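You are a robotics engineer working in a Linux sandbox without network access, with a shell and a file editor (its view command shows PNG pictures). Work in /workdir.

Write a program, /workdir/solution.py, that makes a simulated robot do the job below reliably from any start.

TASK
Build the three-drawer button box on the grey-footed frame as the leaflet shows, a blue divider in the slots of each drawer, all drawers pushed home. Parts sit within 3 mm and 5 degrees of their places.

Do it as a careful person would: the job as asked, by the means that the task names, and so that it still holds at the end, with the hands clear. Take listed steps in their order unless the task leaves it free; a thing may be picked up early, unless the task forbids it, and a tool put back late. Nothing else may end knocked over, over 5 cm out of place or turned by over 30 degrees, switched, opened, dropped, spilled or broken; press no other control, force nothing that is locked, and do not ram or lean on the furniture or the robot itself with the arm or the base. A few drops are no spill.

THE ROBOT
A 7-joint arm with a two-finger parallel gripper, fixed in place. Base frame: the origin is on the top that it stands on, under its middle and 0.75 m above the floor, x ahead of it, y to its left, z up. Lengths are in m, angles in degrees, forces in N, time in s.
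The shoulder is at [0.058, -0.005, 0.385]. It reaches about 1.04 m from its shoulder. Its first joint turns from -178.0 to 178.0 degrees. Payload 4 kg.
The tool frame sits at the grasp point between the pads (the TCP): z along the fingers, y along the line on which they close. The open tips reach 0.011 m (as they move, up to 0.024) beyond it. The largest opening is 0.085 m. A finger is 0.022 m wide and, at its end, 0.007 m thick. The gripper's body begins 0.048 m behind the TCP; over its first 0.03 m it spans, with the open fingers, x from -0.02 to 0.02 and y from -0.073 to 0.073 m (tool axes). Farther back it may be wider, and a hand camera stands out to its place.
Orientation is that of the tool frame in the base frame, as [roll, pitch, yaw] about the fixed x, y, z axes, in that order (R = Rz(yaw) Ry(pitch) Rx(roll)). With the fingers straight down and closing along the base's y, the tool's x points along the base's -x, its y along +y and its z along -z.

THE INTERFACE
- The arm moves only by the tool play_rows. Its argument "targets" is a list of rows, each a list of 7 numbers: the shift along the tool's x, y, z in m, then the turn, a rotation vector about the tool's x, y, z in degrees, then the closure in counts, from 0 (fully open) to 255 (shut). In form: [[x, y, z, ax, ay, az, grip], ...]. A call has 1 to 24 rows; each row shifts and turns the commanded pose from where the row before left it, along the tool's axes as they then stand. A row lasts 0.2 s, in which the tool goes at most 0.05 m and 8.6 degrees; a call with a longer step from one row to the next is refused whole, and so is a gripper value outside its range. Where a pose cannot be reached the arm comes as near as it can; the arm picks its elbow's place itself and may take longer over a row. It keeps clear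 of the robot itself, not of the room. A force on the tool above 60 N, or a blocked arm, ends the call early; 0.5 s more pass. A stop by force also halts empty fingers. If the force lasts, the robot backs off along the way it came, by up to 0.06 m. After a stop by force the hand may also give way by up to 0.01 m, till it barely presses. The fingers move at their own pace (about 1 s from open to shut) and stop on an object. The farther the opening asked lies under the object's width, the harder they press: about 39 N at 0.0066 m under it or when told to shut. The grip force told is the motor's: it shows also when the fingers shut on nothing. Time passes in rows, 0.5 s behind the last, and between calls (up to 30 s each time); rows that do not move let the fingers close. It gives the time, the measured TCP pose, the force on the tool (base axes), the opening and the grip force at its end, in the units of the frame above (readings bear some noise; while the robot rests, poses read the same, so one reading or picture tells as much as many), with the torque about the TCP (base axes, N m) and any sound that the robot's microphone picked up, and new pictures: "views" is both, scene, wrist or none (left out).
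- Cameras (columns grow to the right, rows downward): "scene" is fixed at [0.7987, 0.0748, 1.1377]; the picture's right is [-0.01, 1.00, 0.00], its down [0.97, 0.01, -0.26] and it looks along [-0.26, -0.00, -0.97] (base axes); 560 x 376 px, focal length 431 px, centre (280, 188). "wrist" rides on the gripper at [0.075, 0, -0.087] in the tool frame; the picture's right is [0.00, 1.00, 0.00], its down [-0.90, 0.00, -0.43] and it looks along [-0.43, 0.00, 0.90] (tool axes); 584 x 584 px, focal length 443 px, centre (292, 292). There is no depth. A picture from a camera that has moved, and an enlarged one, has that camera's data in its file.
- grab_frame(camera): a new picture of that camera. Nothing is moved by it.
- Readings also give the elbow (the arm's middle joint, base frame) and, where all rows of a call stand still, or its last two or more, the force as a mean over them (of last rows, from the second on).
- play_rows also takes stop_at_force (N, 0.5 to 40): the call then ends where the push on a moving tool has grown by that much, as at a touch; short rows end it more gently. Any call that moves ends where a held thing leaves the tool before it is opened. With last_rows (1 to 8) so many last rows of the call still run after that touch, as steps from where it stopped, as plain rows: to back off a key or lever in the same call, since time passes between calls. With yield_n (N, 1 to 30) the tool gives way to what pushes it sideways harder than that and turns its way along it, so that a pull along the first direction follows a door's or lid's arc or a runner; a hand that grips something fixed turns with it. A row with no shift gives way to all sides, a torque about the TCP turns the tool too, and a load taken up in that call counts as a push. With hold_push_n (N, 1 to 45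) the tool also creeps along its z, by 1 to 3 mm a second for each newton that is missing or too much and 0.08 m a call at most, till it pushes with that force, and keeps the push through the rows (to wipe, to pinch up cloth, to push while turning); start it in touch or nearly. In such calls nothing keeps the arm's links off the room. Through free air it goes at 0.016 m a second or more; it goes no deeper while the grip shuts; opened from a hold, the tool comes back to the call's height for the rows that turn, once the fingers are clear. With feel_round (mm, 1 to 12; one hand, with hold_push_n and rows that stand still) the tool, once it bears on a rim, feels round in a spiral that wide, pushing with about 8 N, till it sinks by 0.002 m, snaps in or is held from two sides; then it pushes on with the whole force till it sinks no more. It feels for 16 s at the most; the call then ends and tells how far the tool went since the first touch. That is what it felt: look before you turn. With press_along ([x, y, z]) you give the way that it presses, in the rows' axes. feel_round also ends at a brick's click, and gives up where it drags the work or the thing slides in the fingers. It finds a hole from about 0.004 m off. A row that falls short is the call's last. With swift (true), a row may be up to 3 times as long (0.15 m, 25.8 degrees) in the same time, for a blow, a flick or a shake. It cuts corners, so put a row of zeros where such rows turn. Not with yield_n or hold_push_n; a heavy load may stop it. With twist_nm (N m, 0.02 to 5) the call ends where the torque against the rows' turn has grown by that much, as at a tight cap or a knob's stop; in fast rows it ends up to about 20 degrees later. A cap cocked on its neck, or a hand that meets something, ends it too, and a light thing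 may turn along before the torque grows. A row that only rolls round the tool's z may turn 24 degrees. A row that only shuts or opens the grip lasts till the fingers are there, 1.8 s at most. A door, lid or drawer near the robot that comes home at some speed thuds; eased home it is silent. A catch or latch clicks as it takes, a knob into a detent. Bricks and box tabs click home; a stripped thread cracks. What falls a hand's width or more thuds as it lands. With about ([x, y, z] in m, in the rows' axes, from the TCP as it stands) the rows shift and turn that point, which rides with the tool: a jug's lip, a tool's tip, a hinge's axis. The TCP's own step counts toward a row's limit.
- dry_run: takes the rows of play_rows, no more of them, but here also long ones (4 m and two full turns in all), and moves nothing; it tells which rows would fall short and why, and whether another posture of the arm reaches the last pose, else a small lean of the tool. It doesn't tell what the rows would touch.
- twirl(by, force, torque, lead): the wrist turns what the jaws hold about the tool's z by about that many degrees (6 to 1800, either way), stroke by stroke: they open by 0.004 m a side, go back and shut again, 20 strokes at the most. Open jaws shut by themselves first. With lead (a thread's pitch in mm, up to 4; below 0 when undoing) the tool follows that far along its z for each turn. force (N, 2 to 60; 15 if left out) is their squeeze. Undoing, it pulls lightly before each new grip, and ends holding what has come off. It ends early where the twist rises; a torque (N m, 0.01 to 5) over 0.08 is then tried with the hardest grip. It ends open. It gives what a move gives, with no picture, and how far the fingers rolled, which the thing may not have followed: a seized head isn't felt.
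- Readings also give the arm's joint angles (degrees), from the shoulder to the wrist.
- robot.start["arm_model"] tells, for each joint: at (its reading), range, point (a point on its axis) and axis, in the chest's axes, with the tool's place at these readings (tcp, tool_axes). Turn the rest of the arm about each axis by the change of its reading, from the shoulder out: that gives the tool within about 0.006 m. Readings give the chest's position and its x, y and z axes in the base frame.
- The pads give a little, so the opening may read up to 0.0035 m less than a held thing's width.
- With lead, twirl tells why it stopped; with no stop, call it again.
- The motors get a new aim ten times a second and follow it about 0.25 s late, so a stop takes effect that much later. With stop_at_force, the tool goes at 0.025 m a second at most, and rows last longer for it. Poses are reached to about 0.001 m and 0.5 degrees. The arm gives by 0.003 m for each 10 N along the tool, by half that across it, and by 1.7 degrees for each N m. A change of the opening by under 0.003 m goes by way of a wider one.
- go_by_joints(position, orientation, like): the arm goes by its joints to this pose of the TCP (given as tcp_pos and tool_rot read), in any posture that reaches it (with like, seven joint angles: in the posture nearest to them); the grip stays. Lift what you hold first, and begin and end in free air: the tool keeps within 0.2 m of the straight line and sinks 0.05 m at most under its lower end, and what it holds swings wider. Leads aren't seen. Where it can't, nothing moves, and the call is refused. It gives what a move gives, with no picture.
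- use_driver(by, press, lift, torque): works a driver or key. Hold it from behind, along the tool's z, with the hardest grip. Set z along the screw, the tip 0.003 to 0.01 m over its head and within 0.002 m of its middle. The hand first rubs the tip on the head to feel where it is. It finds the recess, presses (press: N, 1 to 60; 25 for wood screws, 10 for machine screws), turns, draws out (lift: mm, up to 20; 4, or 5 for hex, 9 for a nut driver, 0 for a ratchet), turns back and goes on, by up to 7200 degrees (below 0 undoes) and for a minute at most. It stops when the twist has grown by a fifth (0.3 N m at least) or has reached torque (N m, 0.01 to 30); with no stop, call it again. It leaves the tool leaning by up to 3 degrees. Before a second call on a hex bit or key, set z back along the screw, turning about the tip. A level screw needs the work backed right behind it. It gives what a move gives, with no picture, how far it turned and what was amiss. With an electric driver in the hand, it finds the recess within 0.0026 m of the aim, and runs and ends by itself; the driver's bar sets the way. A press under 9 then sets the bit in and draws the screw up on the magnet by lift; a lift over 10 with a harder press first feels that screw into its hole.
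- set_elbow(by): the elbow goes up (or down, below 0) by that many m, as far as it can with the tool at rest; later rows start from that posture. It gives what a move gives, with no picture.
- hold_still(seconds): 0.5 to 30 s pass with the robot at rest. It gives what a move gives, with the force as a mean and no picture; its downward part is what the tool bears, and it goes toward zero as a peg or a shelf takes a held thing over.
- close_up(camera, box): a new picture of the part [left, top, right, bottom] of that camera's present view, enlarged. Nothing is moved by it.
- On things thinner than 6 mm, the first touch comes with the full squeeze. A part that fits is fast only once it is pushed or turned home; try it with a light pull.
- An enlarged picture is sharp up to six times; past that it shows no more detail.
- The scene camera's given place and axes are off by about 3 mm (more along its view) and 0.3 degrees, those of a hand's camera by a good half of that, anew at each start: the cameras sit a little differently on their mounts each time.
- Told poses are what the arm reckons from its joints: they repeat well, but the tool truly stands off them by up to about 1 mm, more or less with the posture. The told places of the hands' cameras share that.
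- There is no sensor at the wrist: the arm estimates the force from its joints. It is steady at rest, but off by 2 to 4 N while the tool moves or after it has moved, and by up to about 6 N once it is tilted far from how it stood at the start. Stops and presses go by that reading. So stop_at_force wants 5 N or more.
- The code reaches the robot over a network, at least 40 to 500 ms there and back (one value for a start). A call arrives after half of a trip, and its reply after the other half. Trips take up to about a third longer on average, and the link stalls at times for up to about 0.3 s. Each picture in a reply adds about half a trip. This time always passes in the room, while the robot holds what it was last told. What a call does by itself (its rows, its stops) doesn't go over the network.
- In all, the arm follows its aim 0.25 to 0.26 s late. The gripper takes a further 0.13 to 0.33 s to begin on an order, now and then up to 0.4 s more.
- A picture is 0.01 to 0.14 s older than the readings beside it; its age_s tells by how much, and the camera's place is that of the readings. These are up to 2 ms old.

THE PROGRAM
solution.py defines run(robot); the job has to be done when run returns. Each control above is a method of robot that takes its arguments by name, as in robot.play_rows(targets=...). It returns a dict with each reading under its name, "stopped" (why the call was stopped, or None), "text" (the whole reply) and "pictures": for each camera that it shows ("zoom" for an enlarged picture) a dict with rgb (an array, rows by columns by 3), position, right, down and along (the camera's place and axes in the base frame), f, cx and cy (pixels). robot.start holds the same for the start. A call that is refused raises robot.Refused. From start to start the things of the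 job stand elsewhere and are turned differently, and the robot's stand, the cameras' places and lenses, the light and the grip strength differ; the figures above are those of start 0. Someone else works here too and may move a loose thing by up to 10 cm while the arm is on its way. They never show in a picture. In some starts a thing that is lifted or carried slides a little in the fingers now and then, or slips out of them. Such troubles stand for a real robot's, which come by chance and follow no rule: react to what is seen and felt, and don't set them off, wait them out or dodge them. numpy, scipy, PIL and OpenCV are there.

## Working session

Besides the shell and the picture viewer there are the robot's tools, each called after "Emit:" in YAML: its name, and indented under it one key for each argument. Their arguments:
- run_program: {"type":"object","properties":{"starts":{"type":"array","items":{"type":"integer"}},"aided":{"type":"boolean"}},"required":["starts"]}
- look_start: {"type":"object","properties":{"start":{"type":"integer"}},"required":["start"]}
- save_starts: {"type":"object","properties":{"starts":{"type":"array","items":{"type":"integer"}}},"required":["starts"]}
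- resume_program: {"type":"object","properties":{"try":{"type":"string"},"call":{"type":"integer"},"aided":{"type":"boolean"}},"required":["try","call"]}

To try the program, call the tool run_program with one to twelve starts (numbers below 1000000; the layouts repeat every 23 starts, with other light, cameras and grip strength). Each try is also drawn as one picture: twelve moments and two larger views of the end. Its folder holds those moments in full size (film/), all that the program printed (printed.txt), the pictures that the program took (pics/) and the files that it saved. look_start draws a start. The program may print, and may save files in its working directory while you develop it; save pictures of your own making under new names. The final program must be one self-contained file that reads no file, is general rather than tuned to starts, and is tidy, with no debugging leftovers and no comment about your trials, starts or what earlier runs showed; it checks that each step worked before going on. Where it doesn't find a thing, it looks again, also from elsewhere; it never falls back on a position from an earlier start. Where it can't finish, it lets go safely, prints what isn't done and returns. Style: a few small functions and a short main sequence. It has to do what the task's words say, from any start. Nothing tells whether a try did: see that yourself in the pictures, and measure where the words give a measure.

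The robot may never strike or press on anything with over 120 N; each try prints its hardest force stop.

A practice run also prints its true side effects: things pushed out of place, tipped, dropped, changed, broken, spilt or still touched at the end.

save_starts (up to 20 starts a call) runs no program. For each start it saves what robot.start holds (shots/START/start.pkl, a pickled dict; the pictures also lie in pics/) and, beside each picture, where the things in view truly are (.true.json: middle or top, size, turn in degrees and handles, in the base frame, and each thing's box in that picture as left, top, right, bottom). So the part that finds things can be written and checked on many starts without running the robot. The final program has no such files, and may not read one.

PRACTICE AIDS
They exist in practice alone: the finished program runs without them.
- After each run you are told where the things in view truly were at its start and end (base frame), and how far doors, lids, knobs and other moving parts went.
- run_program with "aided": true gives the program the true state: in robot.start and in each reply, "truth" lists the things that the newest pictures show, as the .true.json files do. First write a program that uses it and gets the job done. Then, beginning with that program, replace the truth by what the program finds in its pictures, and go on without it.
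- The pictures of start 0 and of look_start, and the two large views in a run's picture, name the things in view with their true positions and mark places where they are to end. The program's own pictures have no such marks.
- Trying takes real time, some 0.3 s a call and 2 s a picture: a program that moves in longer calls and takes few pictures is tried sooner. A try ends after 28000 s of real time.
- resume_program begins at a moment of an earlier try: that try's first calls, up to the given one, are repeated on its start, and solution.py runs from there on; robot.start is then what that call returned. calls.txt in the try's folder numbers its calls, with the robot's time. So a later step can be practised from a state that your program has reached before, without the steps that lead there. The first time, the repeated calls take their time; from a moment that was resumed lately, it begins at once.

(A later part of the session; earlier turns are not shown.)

View /workdir/runs/051_start121/film.png

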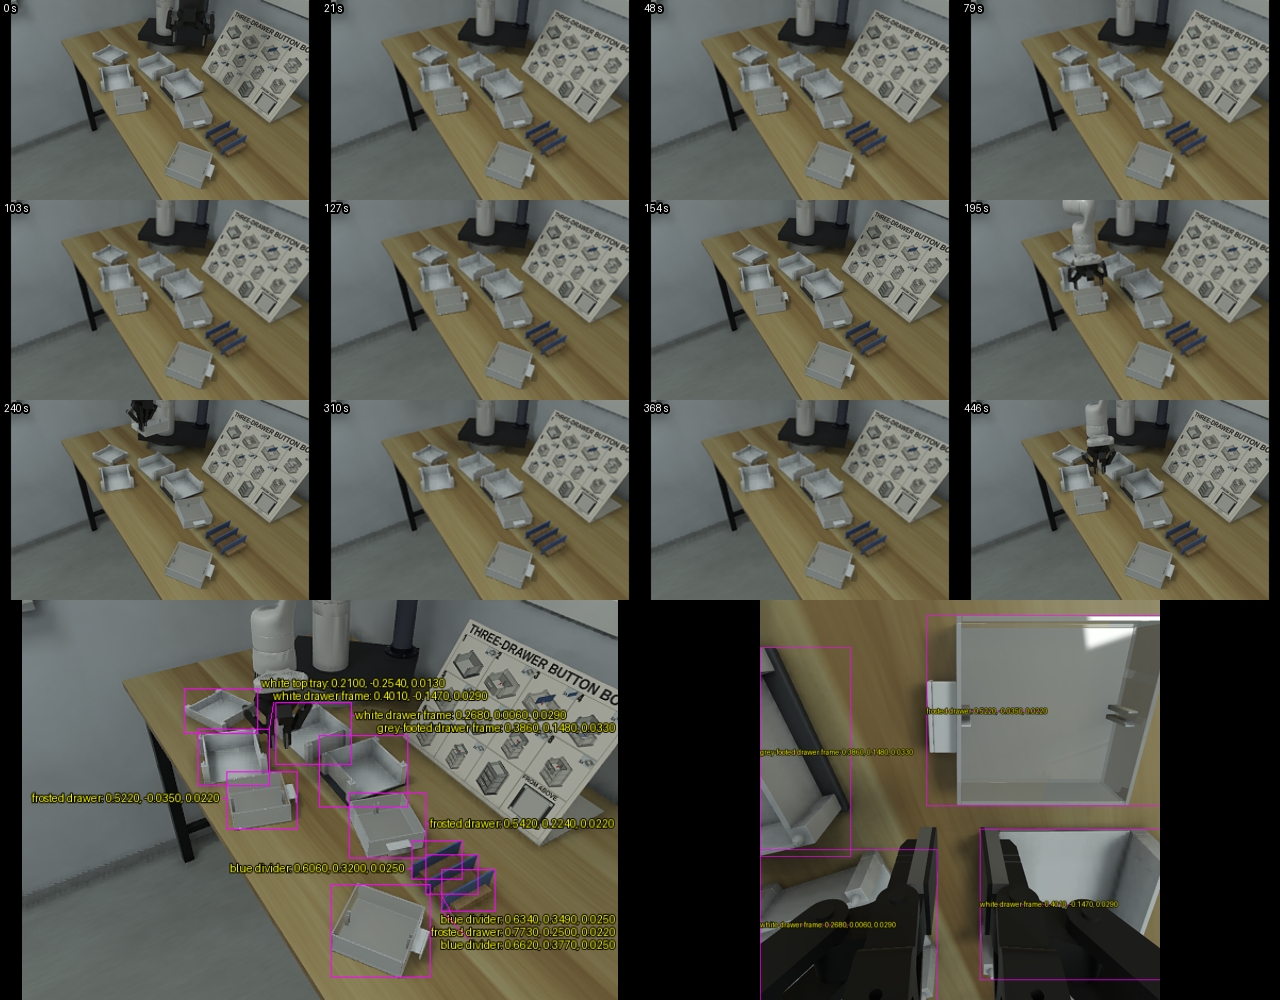

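```bash
cd /workdir && cut -c1-200 runs/051_start121/dbg.txt | tail -n +151 | grep -v 'identify\|has_foot' | head -70; cat src/c_survey.py; python3 dev/mont.py /tmp/m145.png 3 0.6 runs/051_start121/v006.jpg runs/051_start121/v007.jpg runs/051_start121/v009.jpg
```

```text
[ 169.6 c89] fetch drawer [522.9 -46.2   0. ] yaw -152.29 tilt -0.00,0.00 at [ 37.  -56.5  44. ] down [ 0. -0. -1.] roll 0 w 3 dip 0 cost 4.6 joints [15.4  6.   4.1 92.  -0.4 81.9  1.6]
[ 195.2 c92]    v79 sight drawer share 0.85 n 475 d [-5.  -1.7 -0.7] [-0.1, -0.1, -0.04] [526.5 -42.3  -0.7] yaw -152.33 tilt 0.10,-0.10
[ 195.2 c92]    fetch error drawer 5.4 [-5.  -1.7 -0.7] [-0.1 -0.1 -0. ]
[ 201.5 c95]    ease 30 left [0.  0.4 0.5] [-0.2  0.3  0.3] F [0.6, -0.2, 0.5]
[ 203.6 c97]    v80 fetch drawer share 0.89 n 136 d [0.  0.1 0. ] [0.01, 0.0, -0.1] [526.8 -42.3  -0.8] yaw -151.90 tilt 0.10,-0.22
[ 203.6 c97]    v80 fetch drawer share 0.87 n 138 d [ 0.1 -0.   0. ] [-0.05, -0.08, 0.01] [526.9 -42.3  -0.9] yaw -151.91 tilt 0.18,-0.17
[ 205.1 c98] insert drawer pull 30 misses 0 w 2.9 joints [ -1.9  47.3  -0.4 113.8   0.6  19.4  29.1]
[ 213.4 c102]    elbow [26.8, 29.1, 29.3, 139.7, -35.9, 18.6, -69.0]
[ 216.4 c104]    elbow [32.8, 25.0, 35.9, 143.2, -33.2, 21.6, -99.8]
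[ 218.3 c106]    v81 in_hand drawer share 0.99 n 122 d [-0. -0.  0.] [0.16, -0.0, -0.01]  
[ 218.3 c106]    v81 sight base share 0.67 n 84 d [ 6.1  1.1 -1.1] [0.03, 0.04, -0.35] [267.7   6.4   6.9] yaw 47.74 tilt -0.04,0.03
[ 221.5 c108]    elbow [15.6, 32.9, 23.3, 132.1, -26.0, 21.3, -103.4]
[ 223.4 c110]    v82 in_hand drawer share 0.99 n 122 d [ 0. -0.  0.] [0.03, -0.0, 0.01]  
[ 230.2 c114]    STOP stopped in row 13: the force on the tool changed by as much  [-0.4, 0.9, 0.3] [0.3592, -0.0244, 0.0931] [-0.5, 38.4, 6.6, 134.7, -33.0, 8.5, -93.9]
[ 230.2 c114]    ease 61 left [-24.3  20.2 -39.6] [0.2 0.2 0.1] F [-0.4, 0.9, 0.3]
[ 231.0 c115]    v83 in_hand drawer share 0.99 n 122 d [-0. -0.  0.] [-0.23, -0.0, 0.0]  
[ 231.0 c115]    insert error drawer 50.1 [  1.4 -30.4  38.9] [ 0.4 -0.2  0.1]
Step 1: the drawer did not go home
[ 231.0 c115] recover put_back False w 2.9
[ 232.6 c116] attempt 0 drawer
[ 232.6 c116] survey {'frame': 1}
[ 240.0 c130] park (0, 25)
[ 264.1 c133]    v96 find_leaflet leaflet share 1.00 n 232 d [-6.5  5.2  6. ] [0.01, 0.5, 0.7] [343.8 359.    2.6] yaw 45.36 tilt -0.78,-28.63
[ 281.4 c146] park (-50, 35)
[ 288.4 c148] REFUSED go_by_joints it found no way there; nothing moved
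[ 292.2 c150]    v110 find_leaflet leaflet share 1.00 n 232 d [-6.5  5.2  6. ] [0.02, 0.5, 0.7] [343.8 359.    2.6] yaw 45.36 tilt -0.78,-28.63
[ 310.1 c164] park (50, 35)
[ 322.1 c167]    v125 find_leaflet leaflet share 1.00 n 232 d [-6.5  5.2  6. ] [0.02, 0.5, 0.7] [343.8 359.    2.6] yaw 45.36 tilt -0.78,-28.63
[ 340.8 c178] park (0, 55)
[ 348.8 c181]    v137 find_leaflet leaflet share 1.00 n 232 d [-6.5  5.2  6. ] [0.02, 0.5, 0.7] [343.8 359.    2.6] yaw 45.36 tilt -0.78,-28.63
[ 367.6 c195] park (0, 0)
[ 382.6 c198]    v152 find_leaflet leaflet share 1.00 n 232 d [-6.5  5.2  6. ] [0.01, 0.5, 0.7] [343.8 359.    2.6] yaw 45.35 tilt -0.78,-28.63
[ 401.9 c214] insert drawer pull 30 misses 1 w 2.9 joints [13.5  6.   2.  92.  -0.2 81.8  1. ]
[ 421.6 c220]    v169 in_hand drawer share 0.98 n 122 d [-0. -0.  0.] [0.28, -0.0, 0.04]  
[ 421.6 c220]    v169 sight base share 0.62 n 97 d [ 0.1 -0.2 -1.8] [0.1, -0.04, -0.04] [268.    6.4   5.1] yaw 47.70 tilt 0.01,0.14
Step 1: the base is not where it was
[ 421.6 c220] recover put_back False w 2.9
[ 423.0 c221] recover put_back True w 2.9
[ 424.0 c222] set_down w 2.9
[ 434.3 c227]    elbow [-5.1, 31.6, -5.4, 111.2, 5.3, 37.6, 24.2]
[ 442.8 c229]    ease 142 left [ 0.   0.4 -1.2] [-0.2 -0.1 -0.2] F [0.3, 0.0, 5.2]
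[ 442.8 c229] let_go [526.5 -42.3  -0.7] yaw -152.33 tilt 0.10,-0.10 joints [ -3.4  50.2  -2.6 114.    7.2  16.2  22.2] ideal [ -0.7  50.1   0.  113.7   0.   16.4  28.1]
Not done: drawer, divider, frame, drawer, divider, frame, drawer, divider, tray
[ 445.8 c231] END real 862 done 0

# ---------------------------------------------------------------- finding things on the table

CELL = 8
GRID = np.stack(np.meshgrid(np.arange(-500, 1200, CELL), np.arange(-900, 1100, CELL), [0.0]), -1)[:, :, 0]
LEANING = pose((0, -76, 0), (-30, 0, 0))                    # the leaflet, about its middle
BOX_SLANTS = [(0, 0, 0)] + [apply(spin(yaw), (slant, 0, 0)) for slant in (11, 24) for yaw in range(0, 360, 45)]
DIVIDER_SLANTS = [(0, 30, 0), (0, 50, 0), (0, 70, 0), (0, 90, 0), (14, 90, 14), (-14, 90, -14)]


def materials(view):
    """Per pixel: how much it looks like wood, like something grey, like something blue, and like an edge."""
    yellow, (grey, level) = view.image[..., 1], view.levels
    blue, edges = np.clip(grey - yellow - 0.1, 0, 0.3), norm(view.edge_field(1), axis=2)
    maps = np.dstack([yellow >= level, yellow < level, blue, edges])
    return cv2.GaussianBlur(maps.astype(np.float32), (0, 0), 0.4 * CELL * view.scale(view.eye * [1, 1, 0]))


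def table_maps(view, height):
    """The materials as they lie on a level plane at that height."""
    return cv2.split(sample(materials(view), view.project(GRID + [0, 0, height])))


def around(cells, inner, outer):
    """Mean of a map over a ring about each cell."""
    steps = np.arange(-(outer // CELL), outer // CELL + 1) * CELL
    radius = np.hypot(steps, steps[:, None])
    kernel = ((radius >= inner) & (radius <= outer)).astype(np.float32)
    return abs(cv2.filter2D(cells, -1, kernel / kernel.sum(), borderType=cv2.BORDER_CONSTANT))


def peaks(score, least, count):
    top = (score >= cv2.dilate(score, np.ones((13, 13)))) & (score > least)
    return list(GRID[top][np.argsort(-score[top])[:count]])


def box_spots(view, height=25):
    wood, grey, _, edges = table_maps(view, height)
    return peaks(around(grey, 0, 56) ** 3 * around(wood, 80, 112) * around(edges, 40, 72) ** 0.5, 0.04, 12)


def rack_spots(view):
    wood, _, blue, edges = table_maps(view, 25)
    return peaks(around(edges * (blue + 0.02), 0, 48) * around(wood, 64, 96) ** 2, 0.006, 8)


def divider_spots(view):
    wood, _, blue, _ = table_maps(view, 25)
    return peaks(around(blue, 0, 56) * around(wood, 0, 96), 0.0005, 4)


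def find_leaflet(view):
    """The leaning sheet: print within its outline and wood along its foot and sides."""
    _, grey, _, edges = table_maps(view, 130)
    spots = peaks(around(grey * edges, 0, 136) * around(grey, 0, 136) ** 2, 0, 3)
    cells = np.vstack([GRID[::2, ::2][norm(GRID[::2, ::2] - spot, axis=2) < 200] for spot in spots])[:, None]
    wood, grey, _, edges = cv2.split(materials(view))
    printed = cv2.GaussianBlur(grey * edges, (0, 0), 20 * view.scale(spots[0]))
    inside = [(x, 0, z) for x in np.linspace(-195, 195, 9) for z in np.linspace(15, 290, 7)]
    outside = [(x, 0, -15) for x in range(-200, 201, 40)] + [(x, 0, z) for x in (-225, 225) for z in range(15, 200, 40)]
    best = []
    for yaw in range(0, 360, 5):
        rest = spin(yaw) @ LEANING
        ray = view.eye - cells[:, 0]
        facing = np.clip(-ray @ rest[:3, 1] / norm(ray, axis=1), 0, 1)
        score = facing * (sample(printed - 0.1 * grey - wood, view.project(cells + apply(rest, inside))).sum(1)
                          + sample(0.5 * wood - printed, view.project(cells + apply(rest, outside))).sum(1))
        best.append((score.max(), pose(cells[score.argmax(), 0]) @ rest))
    return locate(view, Thing('leaflet', max(best, key=lambda pair: pair[0])[1]), (24, 24, 0, 0, 0, 6))


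def has_foot(view, frame):
    """Whether there is grey foot, not wood, beside the walls of a frame; None where that can't be seen."""
    rim = np.array([(x, y, 0.2) for x in (-67, 67) for y in range(-36, 37, 8)])
    rim, _ = view.visible(Thing('frame', frame.pose, edges=(rim, rim)), [frame, *(t.grown(8) for t in view.blockers)])
    if len(rim) < 5:
        return None
    return np.median(sample(view.image, view.project(rim)[None])[0, :, 1]) < np.mean(view.levels)


def unknown_blue(view, known):
    return functools.reduce(lambda rest, thing: rest & ~view.outline(thing.grown(2)), known, view.blue)


def blue_only(view, known):
    """The view with all edges blurred away but those of blue things that aren't known yet."""
    keep = cv2.GaussianBlur(cv2.dilate(np.float32(unknown_blue(view, known)), np.ones((13, 13))), (0, 0), 3)
    smooth, result = cv2.GaussianBlur(view.image, (0, 0), 12), copy.copy(view)
    result.image, result.fields = smooth + keep[..., None] * (view.image - smooth), {}
    return result


def blueness(view, thing):
    inside = view.outline(thing)
    return np.sum(view.blue & inside) / (inside.sum() + 1)


def plausible(view, fit):
    return fit.corners[:, 2].min() > -25 and (fit.kind != 'divider' or blueness(view, fit) > 0.7)


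def foot_cut(view, divider):
    """How much is cut off the two corners at a divider's foot."""
    steps, cut = np.array(list(itertools.product(np.arange(-8, 3, 0.25), repeat=2))), 0
    for end in (1, -1):
        points = apply(divider.pose, (0, 54.3 * end, 0) + steps @ [(0, end, 0), (0, 0, -1)])
        blue = steps[sample(np.float32(view.blue), view.project(points)[None])[0] > 0.5]
        cut += blue.max(0, initial=-8).sum() - blue.sum(1).max(initial=-16)
    return cut


def settled(view, fit, others):
    """A fallen part's fit, or a level one on the table or the rack if that suits the view about as well.
    A lying divider's cut corners tell which edge is its foot."""
    up, ray = fit.pose[2, :3], fit.middle - view.eye
    level = fit.turned(Rotation.align_vectors([up], [np.eye(3)[abs(up).argmax()] * np.sign(max(up, key=abs))])[0]
                       .as_rotvec(degrees=True))
    drops = level.corners[:, 2].min() - np.array([0, 6, 18] if fit.kind == 'divider' else [0])
    levels = [locate(view, level.at(moved(level.pose, -ray * drop / ray[2])), (3, 3, 0, 0, 0, 2), others)
              for drop in drops]
    best = max(levels + [fit], key=lambda t: t.share + t.surplus / 400 - 0.08 * (t is fit))
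    flipped, tilt = best.turned((180, 0, 0)), best.pose[2, 2]
    if fit.kind == 'divider' and (tilt < 0 if abs(tilt) > 0.9 else foot_cut(view, flipped) > foot_cut(view, best) + 1):
        best.pose = flipped.pose
    return best


def identify_fallen(view, spot, kind, others, reach):
    """The best fit near a spot for a part that lies flat or at a slant."""
    part = Thing(kind, pose())
    slants, height = (DIVIDER_SLANTS, 9) if kind == 'divider' else (BOX_SLANTS, 0)
    rests = [part.turned(slant).resting((0, 0, spot[2] + height)) for slant in slants]
    fits = [locate_fallen(view, guess, others) for guess in guesses(view, spot, rests, others, reach, 8)]
    return settled(view, max(fits, key=lambda t: (plausible(view, t), t.surplus)), others)


# ---------------------------------------------------------------- measuring the part in the hand

def strip_marks(view, tool):
    """A held divider shows edge-on as a blue strip. Gives the rows of its ends and of its crease, NaN where unseen."""
    columns = np.arange(-24, 25) + int(view.centre[0])
    weight = np.clip(view.levels[0] - view.image[:, columns, 1] - 0.13, 0, 0.1)
    rows, line = np.arange(len(weight)), weight @ columns / (weight.sum(1) + 1e-9)
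    slope = np.gradient(sample(view.image, np.c_[line, rows][None])[0], axis=0)
    slope = norm(slope - cv2.blur(slope, (1, 15)), axis=1)
    front, back = view.project(apply(tool, [(11, 0, 20), (-11, 0, -12)]))[:, 1].astype(int)
    bare = rows[weight.sum(1) < 0.1]
    top, bottom = bare[bare < front].max(initial=-1), bare[bare > back].min(initial=len(rows))
    inner = rows[top + 9:front - 30]
    crease = inner[slope[inner].argmax()] if slope[inner].max(initial=0) > 0.02 else np.nan
    return np.array([top + 0.5 if 0 <= top < front - 1 else np.nan,
                     bottom - 0.5 if back + 1 < bottom < len(rows) else np.nan, crease])


def slid_divider(view, held, tool, others):
    """The least slide in the fingers that accounts for the divider's marks, unless two of them are where they were.
    The crease is faint and easily mistaken, so it counts only if it nearly agrees."""
    corners, marks = np.array(list(itertools.product((0,), (54.3, -54.3), (38, 3)))), strip_marks(view, tool)
    if any(thing.hides(apply(held.pose, corners[1::2]), view.eye).any() for thing in others):
        corners[1::2], marks[2] = corners[::2], np.nan

    def slid(slide):
        return shifted(held, tool, (slide[0], 0, slide[1], 0, slide[2], 0))

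    def misses(slide):
        rows = view.project(apply(slid(slide).pose, corners))[:, 1]
        top, bottom, crease = [rows.min(), rows.max(), rows[::2].min()] - marks
        return np.array([top, bottom, 3 * np.tanh(crease / 3)])

    if np.sum(abs(misses(np.zeros(3))) < 1.5) >= 2:
        return held
    fit = slid(least_squares(lambda slide: np.r_[np.nan_to_num(misses(slide)), slide / (3, 6, 3)], np.zeros(3)).x)
    if fit.error(held.pose) > 10:
        raise Slid('the divider has moved in the fingers')
    return fit


def slid_box(view, held, tool, others):
    """The small slide in the fingers that accounts for a box part's traced edges, if enough of them show."""
    others = [thing.grown(2) for thing in others]       # an edge vanishes where it touches its seat
    fit = polish(view, held, tool, SLIDING, others)
    if fit.count < 35:
        return held
    if fit.share < 0.65:
        starts = [shifted(held, tool, (0, 0, sunk, 0, turn, 0)) for sunk in (0, 3, 6) for turn in (-2, 0, 2)]
        fit = max((locate(view, start, (2, 0, 2, 0, 1, 0), others, SLIDING, tool) for start in starts),
                  key=lambda t: t.surplus - t.error(held.pose) / 3)
        if fit.share < 0.78 or fit.error(held.pose) > 7:
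            raise Slid(f'the {held.kind} has moved in the fingers')
    return fit


def traced(view, thing):
    """The thing with only the edges that the view shows clearly, each moved to just where it shows."""
    points, directions = view.visible(thing)
    pixels, normals, _ = view.sight(thing, pose())
    miss, contrast = view.nearest_edges(pixels, normals, 2.5)
    points, clear = apply(view.to_camera, points), (contrast > 0.025) & (abs(miss) < 2)
    points[:, :2] += miss[:, None] * normals * points[:, 2:] / view.focal
    edges = apply(inv(view.to_camera @ thing.pose), points[clear]), directions[clear] @ thing.pose[:3, :3]
    return Thing(thing.kind, thing.pose, thing.boxes, edges)


def in_hand(view, held, tool, others):
    """Where the held part is. A slide counts if it is too large for noise and suits the part's edges as well."""
    divider = held.kind == 'divider'
    firm = locate(view, held, (0, 3 * divider, 0, 0, 0, 0), others, FIRM, tool)
    slid = (slid_divider if divider else slid_box)(view, firm, tool, others)
    if slid.error(firm.pose) < (1.3 if divider else 0.6):
        return firm
    slid = polish(view, slid, tool, FIRM, others)
    return slid if slid.share > firm.share - 0.06 else firm
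```

View /tmp/m145.png

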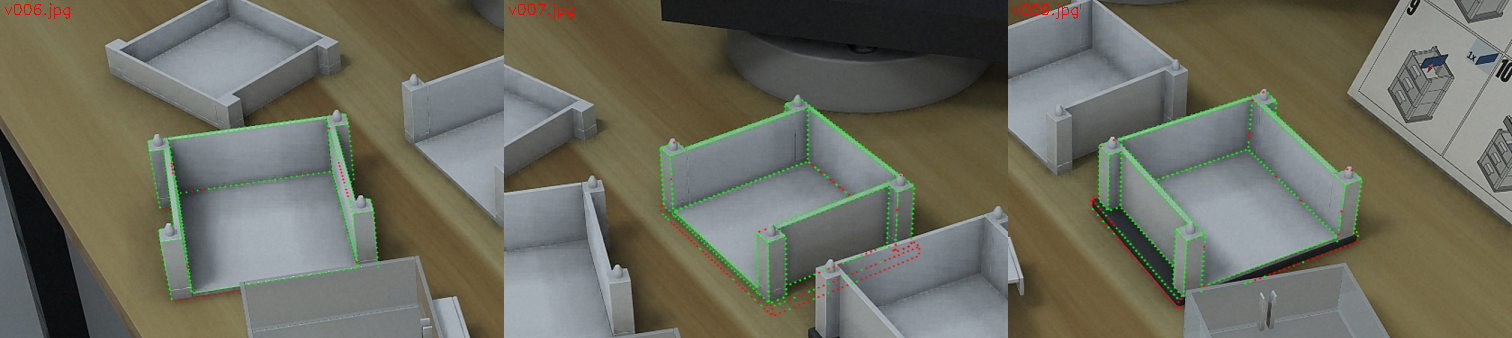

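```bash
cd /workdir && sed -n 60,190p src/a_geo.py; sed -n 1,110p src/b_vision.py; ls shots | wc -l; ls dev; cat dev/load.py
```

```text
def wrap(angle):
    return (angle + 180) % 360 - 180


def block(x, y, z, mirror=''):
    """Boxes as [low corner, high corner]: the given one and its mirror images along the named axes."""
    signs = itertools.product(*[(1, -1) if axis in mirror else (1,) for axis in 'xyz'])
    return [np.sort(np.array([x, y, z], float).T * sign, axis=0) for sign in signs]


def carcass(height):
    return (block((56, 70), (46, 60), (0, height), 'xy') + block((56, 60), (-46, 46), (0, height), 'x')
            + block((-56, 56), (57, 60), (0, height)) + block((-56, 56), (-60, 57), (0, 4)))


# Each shape has its origin in the middle of its underside and its front toward -y.
SHAPES = {
    'frame': carcass(50),
    'base': carcass(50) + block((-74, 74), (-60, 64), (-8, 0)),
    'tray': carcass(26) + block((-56, 56), (-60, -57), (4, 26)),
    'drawer': (block((52, 55), (-58, 58), (0, 43), 'x') + block((-52, 52), (55, 58), (0, 43), 'y')
               + block((-52, 52), (-55, 55), (0, 3)) + block((1.9, 4.7), (49, 55), (3, 31), 'xy')
               + block((-22, 22), (-73, -58), (28.5, 31.5)) + block((-22, 22), (-76, -73), (17, 31.5))),
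    'divider': block((-1.5, 1.5), (-54.3, 54.3), (3, 38)) + block((-1.5, 1.5), (-51.3, 51.3), (0, 3)),
    'rack': (block((-58, 58), (-40, 40), (0, 6)) + block((2, 38), (-40, 40), (6, 18), 'x')
             + block((42, 58), (-40, 40), (6, 18), 'x')),
    'pads': block((-11, 11), (42.6, 49.7), (-26, 11), 'y'),       # of the open gripper, in the tool frame
    'leaflet': block((-210, 210), (0, 1), (0, 305)),
    'table': block((-2000, 2000), (-2000, 2000), (-50, -6)),
    'stand': block((-95, 125), (-130, 227), (0, 105)) + block((-105, -5), (122, 222), (0, 1200)),
}
PEGS = block((60, 66), (50, 56), (50, 58), 'xy')
SLOTS = [(x, 0, 6) for x in (-40, 0, 40)]       # the dividers' places in the rack
SHAPES['full rack'] = SHAPES['rack'] + [box + slot for slot in SLOTS for box in SHAPES['divider']]

# The leaflet's steps, and each part's place in the frame or drawer that takes it.
STEPS = ['drawer', 'divider', 'frame', 'drawer', 'divider', 'frame', 'drawer', 'divider', 'tray']
SEATS = {'drawer': (0, -1, 4), 'divider': (0, 0, 3), 'frame': (0, 0, 50), 'tray': (0, 0, 50)}

# Each part's place in the box, and as SHAPES[n] the box as a whole after n steps.
PLACES = [np.zeros(3)] + [np.add(SEATS[kind], (0, 0, n // 3 * 50)) + np.multiply(SEATS['drawer'], kind == 'divider')
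                          for n, kind in enumerate(STEPS)]
SHAPES.update({n: [box + place for kind, place in zip(['base', *STEPS[:n]], PLACES) for box in SHAPES[kind]]
               for n in range(len(PLACES))})


@functools.cache
def edge_points(kind):
    """Points on the edges of a shape, and the direction of the edge at each."""
    boxes, spacing = np.array(SHAPES[kind]), {'pads': 1.5, 'divider': 2, 'leaflet': 8}.get(kind, 4)
    points, axes = [], []
    for corners, axis in itertools.product(boxes, range(3)):
        length = corners[1, axis] - corners[0, axis]
        count = int(length // spacing) or int(length > 2.5)
        for u, v, k in itertools.product((0, 1), (0, 1), range(count)):
            points.append(corners[0] + np.roll([(k + 0.5) / count, u, v], axis) * (corners[1] - corners[0]))
            axes.append(axis)
    points, axes, unit = np.array(points), np.array(axes), np.eye(3)
    filled = 0
    for u, v in itertools.product((0.1, -0.1), repeat=2):
        probe = (points + u * unit[(axes + 1) % 3] + v * unit[(axes + 2) % 3])[:, None]
        filled = filled + ((probe > boxes[:, 0]) & (probe < boxes[:, 1])).all(2).any(1)
    return points[filled % 2 == 1], unit[axes[filled % 2 == 1]]


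class Thing:
    """A union of boxes at a pose; it may bring edge points of its own."""

    def __init__(self, kind, where, boxes=None, edges=None):
        self.kind, self.pose, self.edges = kind, where, edges
        self.boxes = np.array(SHAPES[kind] + PEGS * (kind in ('frame', 'base')) if boxes is None else boxes)

    def at(self, where):
        return Thing(self.kind, where, self.boxes, self.edges)

    def grown(self, margin):
        return Thing(self.kind, self.pose, self.boxes + np.array([[-1], [1]]) * margin)

    @property
    def corners(self):
        return apply(self.pose, list(itertools.product(*zip(self.boxes.min((0, 1)), self.boxes.max((0, 1))))))

    @property
    def middle(self):
        return self.corners.mean(0)

    @property
    def upright(self):
        return self.pose[2, 2] > 0.999

    def turned(self, turn):
        """The thing turned about its middle, by a rotation vector in its own axes."""
        other = self.at(self.pose @ pose(turn=turn))
        return other.at(moved(other.pose, self.middle - other.middle))

    def resting(self, spot):
        """The thing with its middle over the spot and its lowest corner at the spot's height."""
        return self.at(moved(self.pose, np.subtract(spot, (*self.middle[:2], self.corners[:, 2].min()))))

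    def error(self, where):
        """How far its worst corner is from where it would be at that pose."""
        return norm(self.corners - self.at(where).corners, axis=1).max()

    def hides(self, points, eye):
        """Which of the points it hides from the eye."""
        local = inv(self.pose)
        start = apply(local, points)[:, None]
        ray = apply(local, eye) - start + 1e-9
        low, high = (self.boxes[:, 0] + 0.1 - start) / ray, (self.boxes[:, 1] - 0.1 - start) / ray
        enter, leave = np.minimum(low, high).max(2), np.maximum(low, high).min(2)
        return ((enter < leave) & (leave > 0) & (leave < 1)).any(1)

    def gap(self, others):
        """Least clearance to the other things, by separating axes; below 0 where they overlap."""
        least, mine = np.inf, self.pose[:3, :3].T
        across = np.cross(mine[:, None], np.eye(3))
        for other in others:
            theirs = other.pose[:3, :3].T
            axes = np.concatenate([mine, theirs, *(theirs @ across)])
            size = norm(axes, axis=1, keepdims=True)
            axes = (axes / (size + 1e-9))[size[:, 0] > 0.02]
            (a, span_a), (b, span_b) = self.shadows(axes), other.shadows(axes)
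            least = min(least, (abs(a[:, None] - b) - span_a[:, None] - span_b).max(2).min())
        return least

    def shadows(self, axes):
        """Middle and half length of each box along each of the axes."""
        low, high = self.boxes[:, 0], self.boxes[:, 1]
        return apply(self.pose, (low + high) / 2) @ axes.T, (high - low) / 2 @ abs(axes @ self.pose[:3, :3]).T


# ---------------------------------------------------------------- fitting shapes to pictures

RESTING = np.array([50, 50, 2, 0.3, 0.3, 50])       # how far a fit may stray from its guess, per axis
FALLEN = np.array([50, 50, 50, 20, 20, 20])         # the same for a thing that may lie at a slant,
KNOWN = np.array([2, 2, 0.3, 0.1, 0.1, 0.5])        # for one that has just been measured,
SLIDING = np.array([1, 1e-3, 1, 1e-3, 0.5, 1e-3])   # for a part that slides between the pads,
FIRM = np.array([1e-3, 5, 1e-3, 1, 1e-3, 0.5])      # and for one that doesn't, in the tool's axes
GOOD = 0.65                                         # share of a thing's edge points that a sound fit matches


def sample(image, pixels):
    return cv2.remap(image, pixels.astype(np.float32), None, cv2.INTER_LINEAR)


def colour_levels(yellow):
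    """The yellowness of grey things, and that above which a pixel is wood."""
    level = cv2.threshold(np.uint8(np.clip(128 + 128 * yellow, 0, 255)), 0, 1, cv2.THRESH_OTSU)[0] / 128 - 1
    return np.median(yellow[yellow <= level + 0.01]), level


class Camera:
    """A camera at a pose, with the things known to be in its way."""

    def __init__(self, picture, where, blockers=()):
        self.eye, self.to_camera, self.blockers = where[:3, 3], inv(where), list(blockers)
        self.focal, self.centre = picture['f'], np.array([picture['cx'], picture['cy']]) - 0.5
        self.size = np.array(picture['rgb'].shape[1::-1])

    def project(self, points):
        local = apply(self.to_camera, points)
        return local[..., :2] / np.maximum(local[..., 2:], 1) * self.focal + self.centre

    def scale(self, point):
        """Pixels per mm at that point."""
        return self.focal / norm(point - self.eye)

    def outline(self, thing):
        """Which pixels lie within the thing's outline."""
        vertices = apply(thing.pose, [vertex for box in thing.boxes for vertex in itertools.product(*box.T)])
        hull = cv2.convexHull(np.int32(16 * self.project(vertices)))
        return cv2.fillConvexPoly(np.zeros(self.size[::-1], np.uint8), hull, 1, shift=4) > 0

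    def visible(self, thing, others=(), stride=1):
        """The thing's edge points that are in plain view, and their directions."""
        points, directions = (part[::stride] for part in thing.edges or edge_points(thing.kind))
        points, directions = apply(thing.pose, points), directions @ thing.pose[:3, :3].T
        pixels = self.project(points)
        seen = ((pixels > 4) & (pixels < self.size - 5)).all(1)
        for blocker in others if thing.edges else (thing, *self.blockers, *others):
            seen[seen] = ~blocker.hides(points[seen], self.eye)
        return points[seen], directions[seen]

    def sight(self, thing, pivot, others=(), stride=1):
        """The visible edge points as pixels, normals, and pixel motion per mm and degree about the pivot."""
        points, directions = self.visible(thing, others, stride)
        pixels = self.project(points)
        along = self.project(points + 0.1 * directions) - pixels
        normals = along[:, ::-1] * [-1, 1] / (norm(along, axis=1, keepdims=True) + 1e-9)
        axes = pivot[:3, :3].T
        moves = [*axes, *(np.radians(np.cross(axis, points - pivot[:3, 3])) for axis in axes)]
        return pixels, normals, np.stack([(self.project(points + 0.01 * m) - pixels) / 0.01 for m in moves], 2)


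class View(Camera):
    """A camera with its picture, held as brightness and yellowness."""

    def __init__(self, picture, where, blockers=(), levels=None):
        super().__init__(picture, where, blockers)
        red, green, blue = cv2.split(cv2.GaussianBlur(np.log(picture['rgb'].astype(np.float32) + 12), (0, 0), 0.7))
        self.image, self.fields = np.dstack([(red + green + blue) / 3, (red + green) / 2 - blue]), {}
        self.levels = levels or colour_levels(self.image[..., 1])

    @property
    def blue(self):
        return self.image[..., 1] < self.levels[0] - 0.2

    def edge_field(self, blur):
        """Edge direction at each pixel as a doubled-angle vector, spread over about so many pixels."""
        level = max(0, round(2 * np.log2(blur / 0.7)))
        if level not in self.fields:
            dx, dy = (cv2.Sobel(self.image, -1, *order) / 8 for order in ((1, 0), (0, 1)))
            field = np.dstack([(dx * dx - dy * dy).sum(2), (2 * dx * dy).sum(2)])
            field /= norm(field, axis=2, keepdims=True) + 0.025 ** 2
            field = cv2.GaussianBlur(field, (0, 0), 0.7 * 2 ** (level / 2))
            self.fields[level] = field / (norm(field, axis=2, keepdims=True) + 0.7 * 2 ** (-level / 3))
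        return self.fields[level]

    def nearest_edges(self, pixels, normals, reach):
        """Distance along each normal to the nearest clear edge in the picture, and its contrast."""
        steps = np.arange(-reach - 1.5, reach + 1.51, 0.5)
        line = pixels[:, None] + steps[:, None] * normals[:, None]
        profile = sum(sample(self.image, line + k * normals[:, None, ::-1] * [-1, 1]) for k in (-1.5, 0, 1.5)) / 3
        slope = norm(profile[:, 2:] - profile[:, :-2], axis=2)
        before, here, after, steps = slope[:, :-2], slope[:, 1:-1], slope[:, 2:], steps[2:-2]
        merit = ((here > before) & (here >= after)) * np.minimum(here, 0.06) * np.exp(-1.4 * (steps / reach) ** 2)
        best = np.arange(len(pixels)), merit.argmax(1)
        fine = 0.25 * (before - after)[best] / np.minimum((before - 2 * here + after)[best], -1e-9)
        return steps[best[1]] + np.clip(fine, -0.5, 0.5), here[best] * (merit[best] > 0)


def shifted(thing, pivot, motion):
    return thing.at(pivot @ pose(motion[:3], motion[3:]) @ inv(pivot) @ thing.pose)


def strides(thing, step):
    """Shifts and turns that move the thing's edges by about that step."""
    return step * np.repeat([1, 120 / np.ptp(thing.boxes, (0, 1)).max()], 3)


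40
a.png
b.png
base.py
build.sh
c.png
col.py
debug.py
drag.py
e1.py
e2.py
e3.py
ends.py
fit_d0.png
fit_d1.png
fit_d2.png
fit_d3.png
fit_d4.png
fit_d5.png
fit_d6.png
fit_d6_0.png
fit_d6_1.png
fit_d7.png
fit_d7_0.png
fit_d7_1.png
fit_d8.png
fit_d8_0.png
fit_d8_1.png
fit_d9.png
fit_d9_0.png
fit_d9_1.png
fit_g0.png
fit_g1.png
fit_g2.png
fit_g3.png
fit_g4.png
fit_g5.png
fit_g6.png
fit_g6_0.png
fit_g6_1.png
fit_t0.png
fit_t1.png
fit_t2.png
fit_t3.png
fit_t4.png
fit_v1.png
fit_v2.png
fit_v3.png
fit_v4.png
fit_w1.png
fit_w2.png
fit_w3.png
fit_w4.png
geo.py
geo_out.pkl
load.py
mont.py
ov0.png
ov1.png
ov2.png
ov3.png
overview.py
replay.py
resume.json
rih.py
sab.json
sab.py
sab2.json
sab2.py
sab3.py
stand.py
stand2.py
sub.py
sum.sh
sv0.png
sv1.png
sv10.png
sv11.png
sv12.png
sv13.png
sv14.png
sv15.png
sv16.png
sv17.png
sv18.png
sv19.png
sv2.png
sv20.png
sv21.png
sv22.png
sv23.png
sv24.png
sv25.png
sv26.png
sv27.png
sv28.png
sv29.png
sv3.png
sv30.png
sv31.png
sv32.png
sv33.png
sv34.png
sv35.png
sv36.png
sv37.png
sv38.png
sv39.png
sv4.png
sv5.png
sv6.png
sv7.png
sv8.png
sv9.png
tf1.py
tf2.py
tf3.py
tf4.py
tih.py
tih2.py
tp1.py
tr1.py
tr2.py
tv1.py
tv2.py
tv3.py
tv4.py
tv5.py
tw1.py
tw2.py
x1.py
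x2.py
xr.py
import glob,pickle,json,time,sys
for _f in sorted(glob.glob('/workdir/src/*.py')): exec(compile(open(_f).read(),_f,'exec'))
np.set_printoptions(suppress=True,precision=1,linewidth=200)
KN={'grey-footed drawer frame':'base','white drawer frame':'frame','white top tray':'tray','frosted drawer':'drawer','blue divider':'divider'}
```

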